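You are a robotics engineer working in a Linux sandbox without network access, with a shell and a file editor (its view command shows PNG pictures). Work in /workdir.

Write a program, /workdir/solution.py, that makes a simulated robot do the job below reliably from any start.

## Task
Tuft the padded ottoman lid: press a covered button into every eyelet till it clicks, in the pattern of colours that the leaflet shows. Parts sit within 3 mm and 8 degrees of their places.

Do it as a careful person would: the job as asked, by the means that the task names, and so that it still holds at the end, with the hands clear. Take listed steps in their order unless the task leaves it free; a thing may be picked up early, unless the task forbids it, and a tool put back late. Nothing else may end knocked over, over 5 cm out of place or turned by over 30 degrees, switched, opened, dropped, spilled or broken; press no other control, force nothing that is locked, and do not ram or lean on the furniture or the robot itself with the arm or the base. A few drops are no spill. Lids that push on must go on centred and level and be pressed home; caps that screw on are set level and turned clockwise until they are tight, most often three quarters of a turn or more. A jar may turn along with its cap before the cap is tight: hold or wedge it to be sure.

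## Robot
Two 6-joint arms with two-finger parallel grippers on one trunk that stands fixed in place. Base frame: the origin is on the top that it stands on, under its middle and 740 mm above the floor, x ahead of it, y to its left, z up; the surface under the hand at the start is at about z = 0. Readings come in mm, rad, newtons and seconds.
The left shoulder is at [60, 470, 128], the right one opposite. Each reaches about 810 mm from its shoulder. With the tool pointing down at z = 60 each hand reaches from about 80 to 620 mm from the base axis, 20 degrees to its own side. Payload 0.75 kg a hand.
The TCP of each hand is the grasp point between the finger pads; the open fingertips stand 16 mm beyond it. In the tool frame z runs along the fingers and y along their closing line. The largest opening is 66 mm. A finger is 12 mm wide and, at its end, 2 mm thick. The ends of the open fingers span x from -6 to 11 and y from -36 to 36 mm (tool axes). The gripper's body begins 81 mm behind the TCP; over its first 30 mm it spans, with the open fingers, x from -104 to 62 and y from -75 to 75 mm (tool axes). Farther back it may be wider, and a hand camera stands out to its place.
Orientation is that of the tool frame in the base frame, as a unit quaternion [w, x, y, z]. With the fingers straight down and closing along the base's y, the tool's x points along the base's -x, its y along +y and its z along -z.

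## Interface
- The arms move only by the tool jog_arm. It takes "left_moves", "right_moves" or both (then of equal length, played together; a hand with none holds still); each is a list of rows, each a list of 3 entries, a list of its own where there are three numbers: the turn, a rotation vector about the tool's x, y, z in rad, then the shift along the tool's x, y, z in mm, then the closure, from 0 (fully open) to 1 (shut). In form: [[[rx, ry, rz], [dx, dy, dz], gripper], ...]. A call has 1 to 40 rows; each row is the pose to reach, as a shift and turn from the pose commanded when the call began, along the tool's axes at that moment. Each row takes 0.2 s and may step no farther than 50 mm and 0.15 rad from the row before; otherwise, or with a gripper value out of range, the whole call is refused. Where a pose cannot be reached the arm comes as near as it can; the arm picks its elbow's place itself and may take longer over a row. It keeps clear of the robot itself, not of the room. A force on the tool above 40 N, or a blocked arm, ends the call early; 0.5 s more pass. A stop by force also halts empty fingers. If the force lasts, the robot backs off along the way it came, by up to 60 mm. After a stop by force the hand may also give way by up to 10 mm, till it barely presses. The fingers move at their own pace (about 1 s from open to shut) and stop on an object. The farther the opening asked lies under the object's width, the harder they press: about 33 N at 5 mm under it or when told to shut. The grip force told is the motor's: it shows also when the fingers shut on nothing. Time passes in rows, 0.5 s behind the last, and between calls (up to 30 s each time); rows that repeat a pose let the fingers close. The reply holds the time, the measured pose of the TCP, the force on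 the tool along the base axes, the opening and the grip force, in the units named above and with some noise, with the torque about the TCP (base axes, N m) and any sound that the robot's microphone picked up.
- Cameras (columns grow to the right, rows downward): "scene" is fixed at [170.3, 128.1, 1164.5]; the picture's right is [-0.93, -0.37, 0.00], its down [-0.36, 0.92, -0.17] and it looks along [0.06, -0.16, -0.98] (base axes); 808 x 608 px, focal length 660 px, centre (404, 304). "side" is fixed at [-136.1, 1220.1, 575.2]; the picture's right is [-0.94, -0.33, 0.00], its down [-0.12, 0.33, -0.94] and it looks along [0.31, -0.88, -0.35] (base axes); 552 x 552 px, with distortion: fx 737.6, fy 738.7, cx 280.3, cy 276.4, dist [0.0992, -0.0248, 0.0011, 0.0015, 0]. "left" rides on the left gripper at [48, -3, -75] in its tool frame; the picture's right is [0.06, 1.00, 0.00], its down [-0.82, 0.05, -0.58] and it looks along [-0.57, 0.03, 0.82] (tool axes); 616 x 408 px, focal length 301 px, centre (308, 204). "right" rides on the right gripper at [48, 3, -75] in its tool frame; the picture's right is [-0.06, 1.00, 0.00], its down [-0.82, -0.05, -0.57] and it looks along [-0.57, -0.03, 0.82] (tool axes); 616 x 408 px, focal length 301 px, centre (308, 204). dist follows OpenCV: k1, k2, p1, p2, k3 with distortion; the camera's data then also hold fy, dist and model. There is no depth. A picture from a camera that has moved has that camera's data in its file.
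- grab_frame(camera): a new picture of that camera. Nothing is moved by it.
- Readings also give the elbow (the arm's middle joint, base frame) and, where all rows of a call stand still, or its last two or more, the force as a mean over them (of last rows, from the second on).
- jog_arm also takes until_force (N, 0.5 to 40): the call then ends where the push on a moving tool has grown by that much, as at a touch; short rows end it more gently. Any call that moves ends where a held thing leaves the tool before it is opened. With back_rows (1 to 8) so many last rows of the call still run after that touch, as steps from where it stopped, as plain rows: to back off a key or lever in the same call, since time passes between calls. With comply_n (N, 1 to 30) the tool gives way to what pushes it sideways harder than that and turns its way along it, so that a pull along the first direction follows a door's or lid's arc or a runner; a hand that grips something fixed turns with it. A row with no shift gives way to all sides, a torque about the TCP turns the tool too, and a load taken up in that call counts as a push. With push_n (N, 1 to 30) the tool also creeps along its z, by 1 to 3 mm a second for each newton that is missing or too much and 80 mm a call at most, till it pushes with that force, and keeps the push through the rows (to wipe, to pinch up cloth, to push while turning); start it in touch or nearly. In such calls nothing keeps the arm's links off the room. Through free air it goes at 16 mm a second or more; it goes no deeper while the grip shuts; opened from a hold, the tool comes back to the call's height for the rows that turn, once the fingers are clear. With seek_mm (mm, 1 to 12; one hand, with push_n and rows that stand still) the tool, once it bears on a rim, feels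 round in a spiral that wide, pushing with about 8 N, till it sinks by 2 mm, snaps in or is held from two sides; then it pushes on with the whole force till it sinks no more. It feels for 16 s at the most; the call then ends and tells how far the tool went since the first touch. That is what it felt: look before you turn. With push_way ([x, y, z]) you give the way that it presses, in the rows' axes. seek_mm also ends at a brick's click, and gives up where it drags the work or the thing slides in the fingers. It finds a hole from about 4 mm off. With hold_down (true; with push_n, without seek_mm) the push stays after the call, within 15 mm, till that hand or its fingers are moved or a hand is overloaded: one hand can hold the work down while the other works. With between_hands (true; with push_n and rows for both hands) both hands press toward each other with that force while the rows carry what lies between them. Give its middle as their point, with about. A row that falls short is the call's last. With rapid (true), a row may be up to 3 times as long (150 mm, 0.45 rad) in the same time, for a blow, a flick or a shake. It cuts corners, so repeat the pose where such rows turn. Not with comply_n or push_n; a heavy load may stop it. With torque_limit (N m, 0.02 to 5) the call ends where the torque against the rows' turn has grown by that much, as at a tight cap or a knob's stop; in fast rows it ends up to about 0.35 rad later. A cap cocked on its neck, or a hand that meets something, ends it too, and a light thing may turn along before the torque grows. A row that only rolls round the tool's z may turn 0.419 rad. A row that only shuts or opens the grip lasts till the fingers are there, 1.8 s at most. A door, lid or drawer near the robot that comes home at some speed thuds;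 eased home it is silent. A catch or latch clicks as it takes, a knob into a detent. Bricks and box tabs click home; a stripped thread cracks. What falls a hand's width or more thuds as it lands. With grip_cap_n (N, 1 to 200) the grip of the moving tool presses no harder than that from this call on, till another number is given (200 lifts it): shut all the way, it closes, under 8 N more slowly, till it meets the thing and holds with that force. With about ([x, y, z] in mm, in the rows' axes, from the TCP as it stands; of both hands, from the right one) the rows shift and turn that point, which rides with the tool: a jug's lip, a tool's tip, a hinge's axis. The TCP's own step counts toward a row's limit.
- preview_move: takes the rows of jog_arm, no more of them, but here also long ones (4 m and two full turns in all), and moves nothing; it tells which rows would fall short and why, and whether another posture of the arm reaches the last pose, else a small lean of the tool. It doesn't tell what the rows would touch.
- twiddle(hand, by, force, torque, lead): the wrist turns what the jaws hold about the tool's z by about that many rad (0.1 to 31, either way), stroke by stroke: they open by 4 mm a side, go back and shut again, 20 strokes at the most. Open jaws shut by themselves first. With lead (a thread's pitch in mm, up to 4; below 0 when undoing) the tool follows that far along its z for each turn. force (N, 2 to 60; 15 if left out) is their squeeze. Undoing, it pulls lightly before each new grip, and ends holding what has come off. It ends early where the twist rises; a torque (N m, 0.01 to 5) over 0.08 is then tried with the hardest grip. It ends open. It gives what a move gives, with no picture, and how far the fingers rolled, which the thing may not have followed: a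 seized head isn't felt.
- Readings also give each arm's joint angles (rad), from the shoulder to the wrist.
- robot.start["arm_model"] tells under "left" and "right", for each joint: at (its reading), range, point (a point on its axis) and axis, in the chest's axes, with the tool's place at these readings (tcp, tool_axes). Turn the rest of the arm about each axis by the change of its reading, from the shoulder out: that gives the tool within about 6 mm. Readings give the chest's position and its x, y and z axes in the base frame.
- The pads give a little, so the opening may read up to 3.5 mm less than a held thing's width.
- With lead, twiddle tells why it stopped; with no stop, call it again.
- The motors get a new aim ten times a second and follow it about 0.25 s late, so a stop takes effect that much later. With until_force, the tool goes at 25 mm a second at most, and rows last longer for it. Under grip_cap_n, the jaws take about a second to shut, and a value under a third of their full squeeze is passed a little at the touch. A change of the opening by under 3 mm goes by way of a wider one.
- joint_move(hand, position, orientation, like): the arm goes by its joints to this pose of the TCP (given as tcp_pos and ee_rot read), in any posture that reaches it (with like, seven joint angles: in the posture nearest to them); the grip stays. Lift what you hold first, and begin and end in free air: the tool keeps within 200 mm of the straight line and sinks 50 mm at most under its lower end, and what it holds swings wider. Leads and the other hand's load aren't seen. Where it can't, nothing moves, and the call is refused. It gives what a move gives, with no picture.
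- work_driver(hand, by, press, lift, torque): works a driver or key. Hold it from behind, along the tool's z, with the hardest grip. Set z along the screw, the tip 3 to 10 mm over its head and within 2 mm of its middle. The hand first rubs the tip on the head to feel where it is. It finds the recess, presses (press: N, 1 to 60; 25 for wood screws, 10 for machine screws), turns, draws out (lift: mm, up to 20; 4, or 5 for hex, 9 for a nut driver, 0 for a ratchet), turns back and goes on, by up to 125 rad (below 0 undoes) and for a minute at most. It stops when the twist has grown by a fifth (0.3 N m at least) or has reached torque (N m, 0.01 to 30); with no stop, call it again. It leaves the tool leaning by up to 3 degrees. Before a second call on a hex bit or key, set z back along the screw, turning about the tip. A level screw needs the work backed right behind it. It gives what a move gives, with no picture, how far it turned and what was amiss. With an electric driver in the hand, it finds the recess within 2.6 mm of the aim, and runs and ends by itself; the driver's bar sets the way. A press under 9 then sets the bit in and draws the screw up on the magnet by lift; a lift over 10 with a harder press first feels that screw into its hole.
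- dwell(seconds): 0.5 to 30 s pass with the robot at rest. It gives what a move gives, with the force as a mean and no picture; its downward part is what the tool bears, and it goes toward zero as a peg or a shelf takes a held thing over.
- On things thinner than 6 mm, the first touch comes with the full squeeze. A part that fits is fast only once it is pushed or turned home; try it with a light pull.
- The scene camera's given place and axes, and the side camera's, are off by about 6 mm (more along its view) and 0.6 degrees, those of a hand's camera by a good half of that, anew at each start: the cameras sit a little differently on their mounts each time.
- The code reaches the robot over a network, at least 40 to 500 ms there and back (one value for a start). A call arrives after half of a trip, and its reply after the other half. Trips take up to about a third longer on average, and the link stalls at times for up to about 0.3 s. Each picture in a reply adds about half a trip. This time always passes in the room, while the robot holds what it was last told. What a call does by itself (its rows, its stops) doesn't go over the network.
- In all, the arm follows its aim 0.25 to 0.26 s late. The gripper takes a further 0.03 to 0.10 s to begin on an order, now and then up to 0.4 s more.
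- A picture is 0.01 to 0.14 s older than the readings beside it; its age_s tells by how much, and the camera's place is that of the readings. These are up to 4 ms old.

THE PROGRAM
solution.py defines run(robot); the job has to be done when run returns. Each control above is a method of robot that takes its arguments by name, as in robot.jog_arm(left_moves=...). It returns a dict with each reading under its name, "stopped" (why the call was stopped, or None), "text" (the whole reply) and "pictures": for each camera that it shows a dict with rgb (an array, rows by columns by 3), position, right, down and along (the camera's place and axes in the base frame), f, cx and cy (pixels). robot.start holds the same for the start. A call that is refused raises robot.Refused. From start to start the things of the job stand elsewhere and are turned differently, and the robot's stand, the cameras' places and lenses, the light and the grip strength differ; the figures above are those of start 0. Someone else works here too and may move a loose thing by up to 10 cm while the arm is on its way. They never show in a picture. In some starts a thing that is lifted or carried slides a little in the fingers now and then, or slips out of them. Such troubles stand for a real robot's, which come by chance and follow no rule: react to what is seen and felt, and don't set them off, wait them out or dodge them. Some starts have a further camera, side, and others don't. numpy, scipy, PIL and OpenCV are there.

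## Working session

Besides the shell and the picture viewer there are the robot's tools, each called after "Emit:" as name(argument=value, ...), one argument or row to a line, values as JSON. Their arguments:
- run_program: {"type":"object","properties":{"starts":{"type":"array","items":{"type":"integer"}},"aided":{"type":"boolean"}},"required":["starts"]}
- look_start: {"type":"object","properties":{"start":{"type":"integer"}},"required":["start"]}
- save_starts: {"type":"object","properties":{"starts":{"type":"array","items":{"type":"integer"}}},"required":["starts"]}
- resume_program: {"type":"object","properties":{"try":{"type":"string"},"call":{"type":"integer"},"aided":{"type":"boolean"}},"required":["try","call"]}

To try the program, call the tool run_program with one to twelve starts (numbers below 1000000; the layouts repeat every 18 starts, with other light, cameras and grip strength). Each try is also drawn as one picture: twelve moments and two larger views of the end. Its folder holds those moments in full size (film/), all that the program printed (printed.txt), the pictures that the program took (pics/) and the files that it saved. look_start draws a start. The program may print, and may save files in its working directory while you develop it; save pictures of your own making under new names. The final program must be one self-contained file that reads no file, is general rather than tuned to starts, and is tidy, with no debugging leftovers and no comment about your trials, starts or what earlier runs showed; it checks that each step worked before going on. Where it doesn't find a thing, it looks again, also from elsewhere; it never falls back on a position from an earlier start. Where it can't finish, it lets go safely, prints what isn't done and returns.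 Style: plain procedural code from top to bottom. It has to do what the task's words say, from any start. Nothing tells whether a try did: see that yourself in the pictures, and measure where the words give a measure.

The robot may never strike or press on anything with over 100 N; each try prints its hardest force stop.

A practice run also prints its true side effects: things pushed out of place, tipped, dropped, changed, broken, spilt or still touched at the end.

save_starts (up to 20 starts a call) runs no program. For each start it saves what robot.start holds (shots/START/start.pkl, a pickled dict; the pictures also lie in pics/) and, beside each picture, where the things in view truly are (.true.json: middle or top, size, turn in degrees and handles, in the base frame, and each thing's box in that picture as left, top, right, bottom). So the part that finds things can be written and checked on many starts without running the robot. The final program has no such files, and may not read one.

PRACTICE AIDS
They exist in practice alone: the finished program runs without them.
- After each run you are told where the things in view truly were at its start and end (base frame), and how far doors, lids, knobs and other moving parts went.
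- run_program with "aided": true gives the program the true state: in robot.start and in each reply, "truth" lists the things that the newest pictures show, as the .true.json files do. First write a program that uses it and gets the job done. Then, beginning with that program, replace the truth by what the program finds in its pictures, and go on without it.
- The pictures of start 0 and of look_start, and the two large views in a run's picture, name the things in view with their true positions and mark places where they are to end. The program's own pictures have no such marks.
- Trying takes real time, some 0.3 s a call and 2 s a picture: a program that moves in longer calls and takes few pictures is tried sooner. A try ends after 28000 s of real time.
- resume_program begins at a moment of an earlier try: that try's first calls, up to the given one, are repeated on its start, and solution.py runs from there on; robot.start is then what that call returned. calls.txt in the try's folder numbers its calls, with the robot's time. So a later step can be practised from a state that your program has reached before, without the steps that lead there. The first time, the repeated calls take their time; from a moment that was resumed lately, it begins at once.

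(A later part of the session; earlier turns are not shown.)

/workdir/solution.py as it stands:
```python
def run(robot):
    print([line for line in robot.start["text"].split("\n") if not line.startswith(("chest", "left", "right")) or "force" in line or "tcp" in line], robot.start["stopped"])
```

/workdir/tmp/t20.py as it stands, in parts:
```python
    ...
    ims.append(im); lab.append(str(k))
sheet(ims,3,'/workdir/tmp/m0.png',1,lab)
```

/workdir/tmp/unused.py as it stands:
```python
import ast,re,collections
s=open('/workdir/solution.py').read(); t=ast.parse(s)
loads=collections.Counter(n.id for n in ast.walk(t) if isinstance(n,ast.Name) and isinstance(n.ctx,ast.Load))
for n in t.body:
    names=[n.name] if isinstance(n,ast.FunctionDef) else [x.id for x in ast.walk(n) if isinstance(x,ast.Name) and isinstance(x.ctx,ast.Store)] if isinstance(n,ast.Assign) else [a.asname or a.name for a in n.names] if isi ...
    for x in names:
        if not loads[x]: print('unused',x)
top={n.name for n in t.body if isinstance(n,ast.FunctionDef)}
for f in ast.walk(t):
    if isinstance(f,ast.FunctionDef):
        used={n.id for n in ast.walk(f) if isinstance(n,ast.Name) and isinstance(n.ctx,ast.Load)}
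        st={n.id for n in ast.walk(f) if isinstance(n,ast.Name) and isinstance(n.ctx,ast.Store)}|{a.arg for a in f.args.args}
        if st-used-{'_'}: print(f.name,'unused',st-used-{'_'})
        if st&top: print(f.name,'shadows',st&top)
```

Emit:
resume_program(
  try="028_start4017",
  call=245,
)

```text
start 4017: the program ran to its end; ended at 594 s after 0 calls; force stops 0; side effects: none; picture: runs/031_start4017/film.png
truly, at the start (base frame, mm): padded ottoman lid middle [386.0, 23.0, 25.0], turned -90.0 degrees; covered button middle [171.0, 6.0, 15.0], turned 92.0 degrees; covered button middle [225.0, -173.0, 15.0], turned 86.0 degrees; covered button middle [239.0, 13.0, 15.0], turned 0.0 degrees; covered button middle [609.0, 276.0, 15.0], turned -38.0 degrees; covered button middle [110.0, -334.0, 15.0], turned 15.0 degrees; covered button middle [529.0, 319.0, 15.0], turned 16.0 degrees; covered button middle [214.0, 190.0, 15.0], turned -52.0 degrees; covered button middle [261.0, -234.0, 21.0], turned -140.0 degrees; covered button middle [124.0, -279.0, 10.0], turned 66.0 degrees; covered button middle [524.0, 278.0, 10.0], turned -143.0 degrees; covered button middle [308.0, -411.0, 15.0], turned 95.0 degrees; covered button middle [467.0, -330.0, 15.0], turned -96.0 degrees; covered button middle [136.0, 293.0, 15.0], turned 131.0 degrees; button block middle [335.0, 309.0, 11.0], turned -88.0 degrees; button block middle [320.0, -283.0, 11.0], turned -86.0 degrees
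truly, at the end (base frame, mm): padded ottoman lid middle [386.0, 23.0, 25.0], turned -90.0 degrees; covered button middle [384.0, -137.0, 39.0], turned 53.0 degrees; covered button middle [225.0, -173.0, 15.0], turned 86.0 degrees; covered button middle [387.0, 183.0, 39.0], turned 17.0 degrees; covered button middle [609.0, 276.0, 15.0], turned -38.0 degrees; covered button middle [386.0, 23.0, 39.0], turned -116.0 degrees; covered button middle [529.0, 319.0, 15.0], turned 16.0 degrees; covered button middle [214.0, 190.0, 15.0], turned -52.0 degrees; covered button middle [445.0, -17.0, 39.0], turned -51.0 degrees; covered button middle [325.0, -16.0, 39.0], turned 95.0 degrees; covered button middle [524.0, 278.0, 10.0], turned -143.0 degrees; covered button middle [326.0, 64.0, 39.0], turned 128.0 degrees; covered button middle [467.0, -330.0, 15.0], turned -96.0 degrees; covered button middle [136.0, 293.0, 15.0], turned 131.0 degrees; button block middle [335.0, 309.0, 11.0], turned -88.0 degrees; thumb nut middle [330.0, 480.0, 8.0], turned 90.0 degrees
['time_s: 593.6', 'left_tcp_pos: [500.3, 270.4, 63.0]', 'left_wrist_force: [-5.0, 2.3, 0.0]', 'left_gripper_force: 0.0', 'right_tcp_pos: [170.3, -694.7, 330.6]', 'right_wrist_force: [0.0, 1.3, 0.2]', 'right_gripper_force: 23.0'] None
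```

Emit:
resume_program(
  try="028_start4017",
  call=410,
)

```text
start 4017: the program ran to its end; ended at 946 s after 0 calls; force stops 0; side effects: ot white3 is still touched; picture: runs/032_start4017/film.png
truly, at the start (base frame, mm): padded ottoman lid middle [386.0, 23.0, 25.0], turned -90.0 degrees; covered button middle [171.0, 6.0, 15.0], turned 92.0 degrees; covered button middle [225.0, -173.0, 15.0], turned 86.0 degrees; covered button middle [239.0, 13.0, 15.0], turned 0.0 degrees; covered button middle [609.0, 276.0, 15.0], turned -38.0 degrees; covered button middle [110.0, -334.0, 15.0], turned 15.0 degrees; covered button middle [529.0, 319.0, 15.0], turned 16.0 degrees; covered button middle [214.0, 190.0, 15.0], turned -52.0 degrees; covered button middle [261.0, -234.0, 21.0], turned -140.0 degrees; covered button middle [124.0, -279.0, 10.0], turned 66.0 degrees; covered button middle [524.0, 278.0, 10.0], turned -143.0 degrees; covered button middle [308.0, -411.0, 15.0], turned 95.0 degrees; covered button middle [467.0, -330.0, 15.0], turned -96.0 degrees; covered button middle [136.0, 293.0, 15.0], turned 131.0 degrees; button block middle [335.0, 309.0, 11.0], turned -88.0 degrees; button block middle [320.0, -283.0, 11.0], turned -86.0 degrees
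truly, at the end (base frame, mm): padded ottoman lid middle [386.0, 23.0, 25.0], turned -90.0 degrees; covered button middle [384.0, -137.0, 39.0], turned 53.0 degrees; covered button middle [445.0, -97.0, 39.0], turned 85.0 degrees; covered button middle [387.0, 183.0, 39.0], turned 17.0 degrees; covered button middle [385.0, -57.0, 39.0], turned -66.0 degrees; covered button middle [386.0, 23.0, 39.0], turned -116.0 degrees; covered button middle [447.0, 143.0, 39.0], turned -16.0 degrees; covered button middle [327.0, 144.0, 39.0], turned -63.0 degrees; covered button middle [445.0, -17.0, 39.0], turned -51.0 degrees; covered button middle [325.0, -16.0, 39.0], turned 95.0 degrees; covered button middle [446.0, 63.0, 39.0], turned -27.0 degrees; covered button middle [326.0, 64.0, 39.0], turned 128.0 degrees; covered button middle [325.0, -96.0, 39.0], turned -51.0 degrees; covered button middle [386.0, 103.0, 39.0], turned 97.0 degrees; leaflet middle [619.0, 0.0, 133.0], turned -90.0 degrees; button block middle [319.0, -284.0, 11.0], turned -85.0 degrees
['time_s: 945.7', 'left_tcp_pos: [383.7, -61.3, 76.0]', 'left_wrist_force: [1.2, -1.0, 12.7]', 'left_gripper_force: 23.0', 'right_tcp_pos: [170.3, -695.2, 329.7]', 'right_wrist_force: [0.2, 0.5, 0.3]', 'right_gripper_force: 22.9', 'heard: snap'] None
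```

```bash
cd /workdir && wc -l solution.py && cp bak/solution_final2.py solution.py && cmp solution.py runs/028_start4017/solution.py && cmp solution.py runs/027_start4000/solution.py && echo "restored: identical to the file of runs 027 and 028" && wc -l solution.py && export OMP_NUM_THREADS=1 && python3 tmp/unused.py; awk 'length>108' solution.py; grep -n -i "debug\|open(\|pickle\|truth\|trial" solution.py; grep -n "print(" solution.py; sed -n '401,415p' runs/028_start4017/calls.txt | tr '\n' ';'
python3 - <<'E'
import cv2,glob,numpy as np
ims=[]
for d in sorted(glob.glob('/workdir/runs/028_start*')):
    f=sorted(glob.glob(d+'/pics/*_scene.png'))[-1]
    im=cv2.imread(f); h,w=im.shape[:2]
    im=cv2.resize(im,(404,304),interpolation=cv2.INTER_AREA); cv2.putText(im,d.split('start')[1],(5,20),0,0.7,(0,255,0),2); ims.append(im)
cv2.imwrite('/workdir/tmp/m0.png',np.vstack([np.hstack(ims[i:i+4]) for i in (0,4,8)]))
fs=sorted(glob.glob('/workdir/runs/028_start4017/pics/*.png'))[4:]
calls=[int(l.split()[0]) for l in open('/workdir/runs/028_start4017/calls.txt') if 'grab' in l]
m=dict(zip(calls,fs))
a=cv2.imread(m[43]); b=cv2.imread(m[415])
cv2.imwrite('/workdir/tmp/m1.png',np.hstack([cv2.resize(a,(918,608)),cv2.resize(b,(808,608))]))
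E
```

```text
2 solution.py
restored: identical to the file of runs 027 and 028
1727 solution.py
unused run
1727:    print(f"Not done: {trouble}." if trouble else "Done: every button has clicked into its eyelet.")
401 937.9 s grab_frame;402 940.8 s jog_arm;403 943.2 s jog_arm;404 944.6 s jog_arm;405 946.2 s jog_arm;406 946.6 s grab_frame;407 948.5 s jog_arm;408 950.5 s jog_arm;409 953.0 s jog_arm;410 955.4 s jog_arm;411 957.2 s jog_arm;412 963.5 s jog_arm;413 964.9 s jog_arm;414 965.9 s joint_move;415 966.2 s grab_frame;
```

View /workdir/tmp/m0.png

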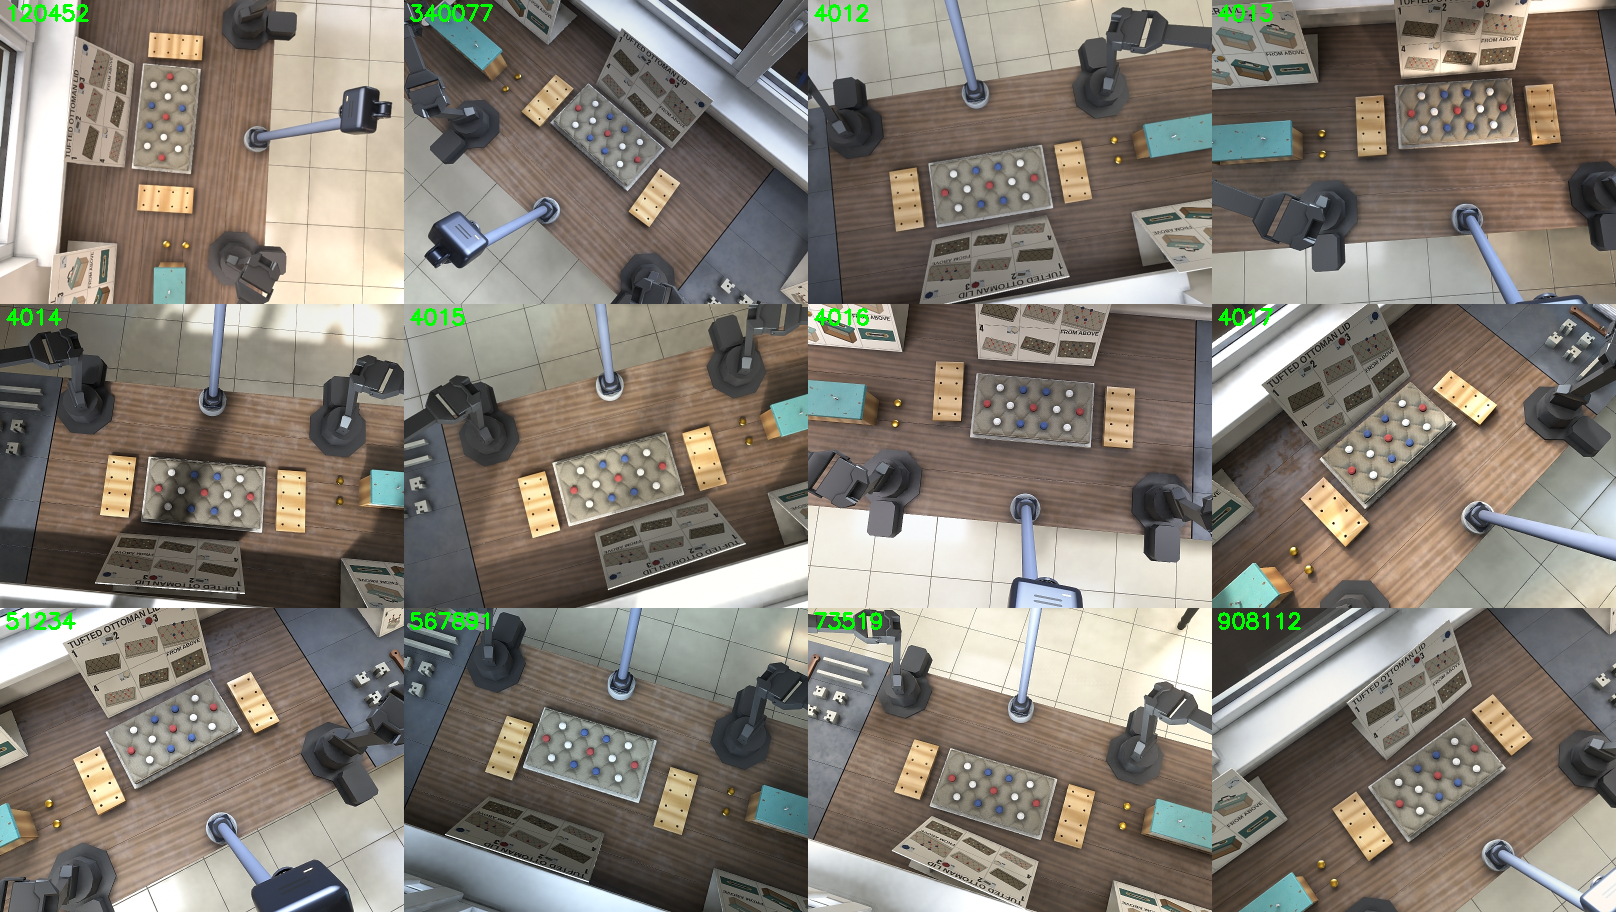

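View /workdir/tmp/m1.png

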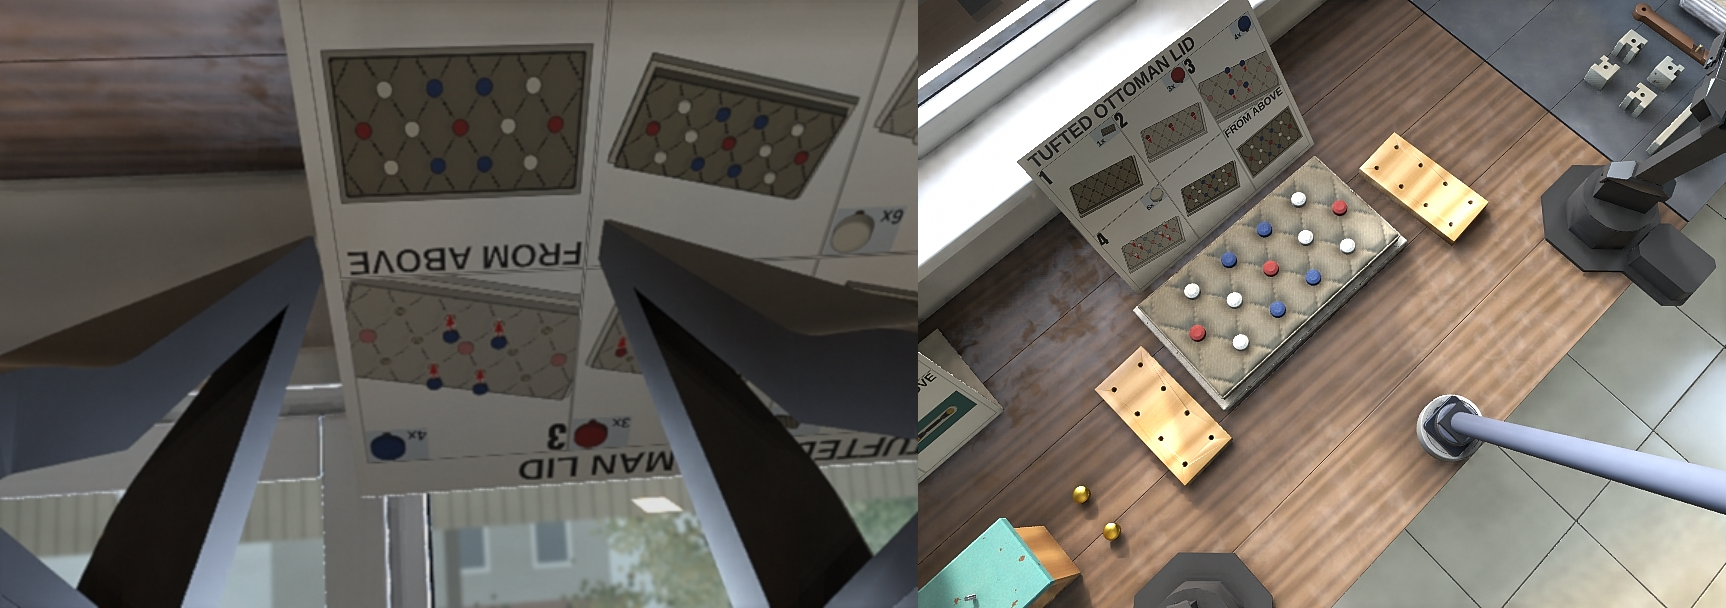

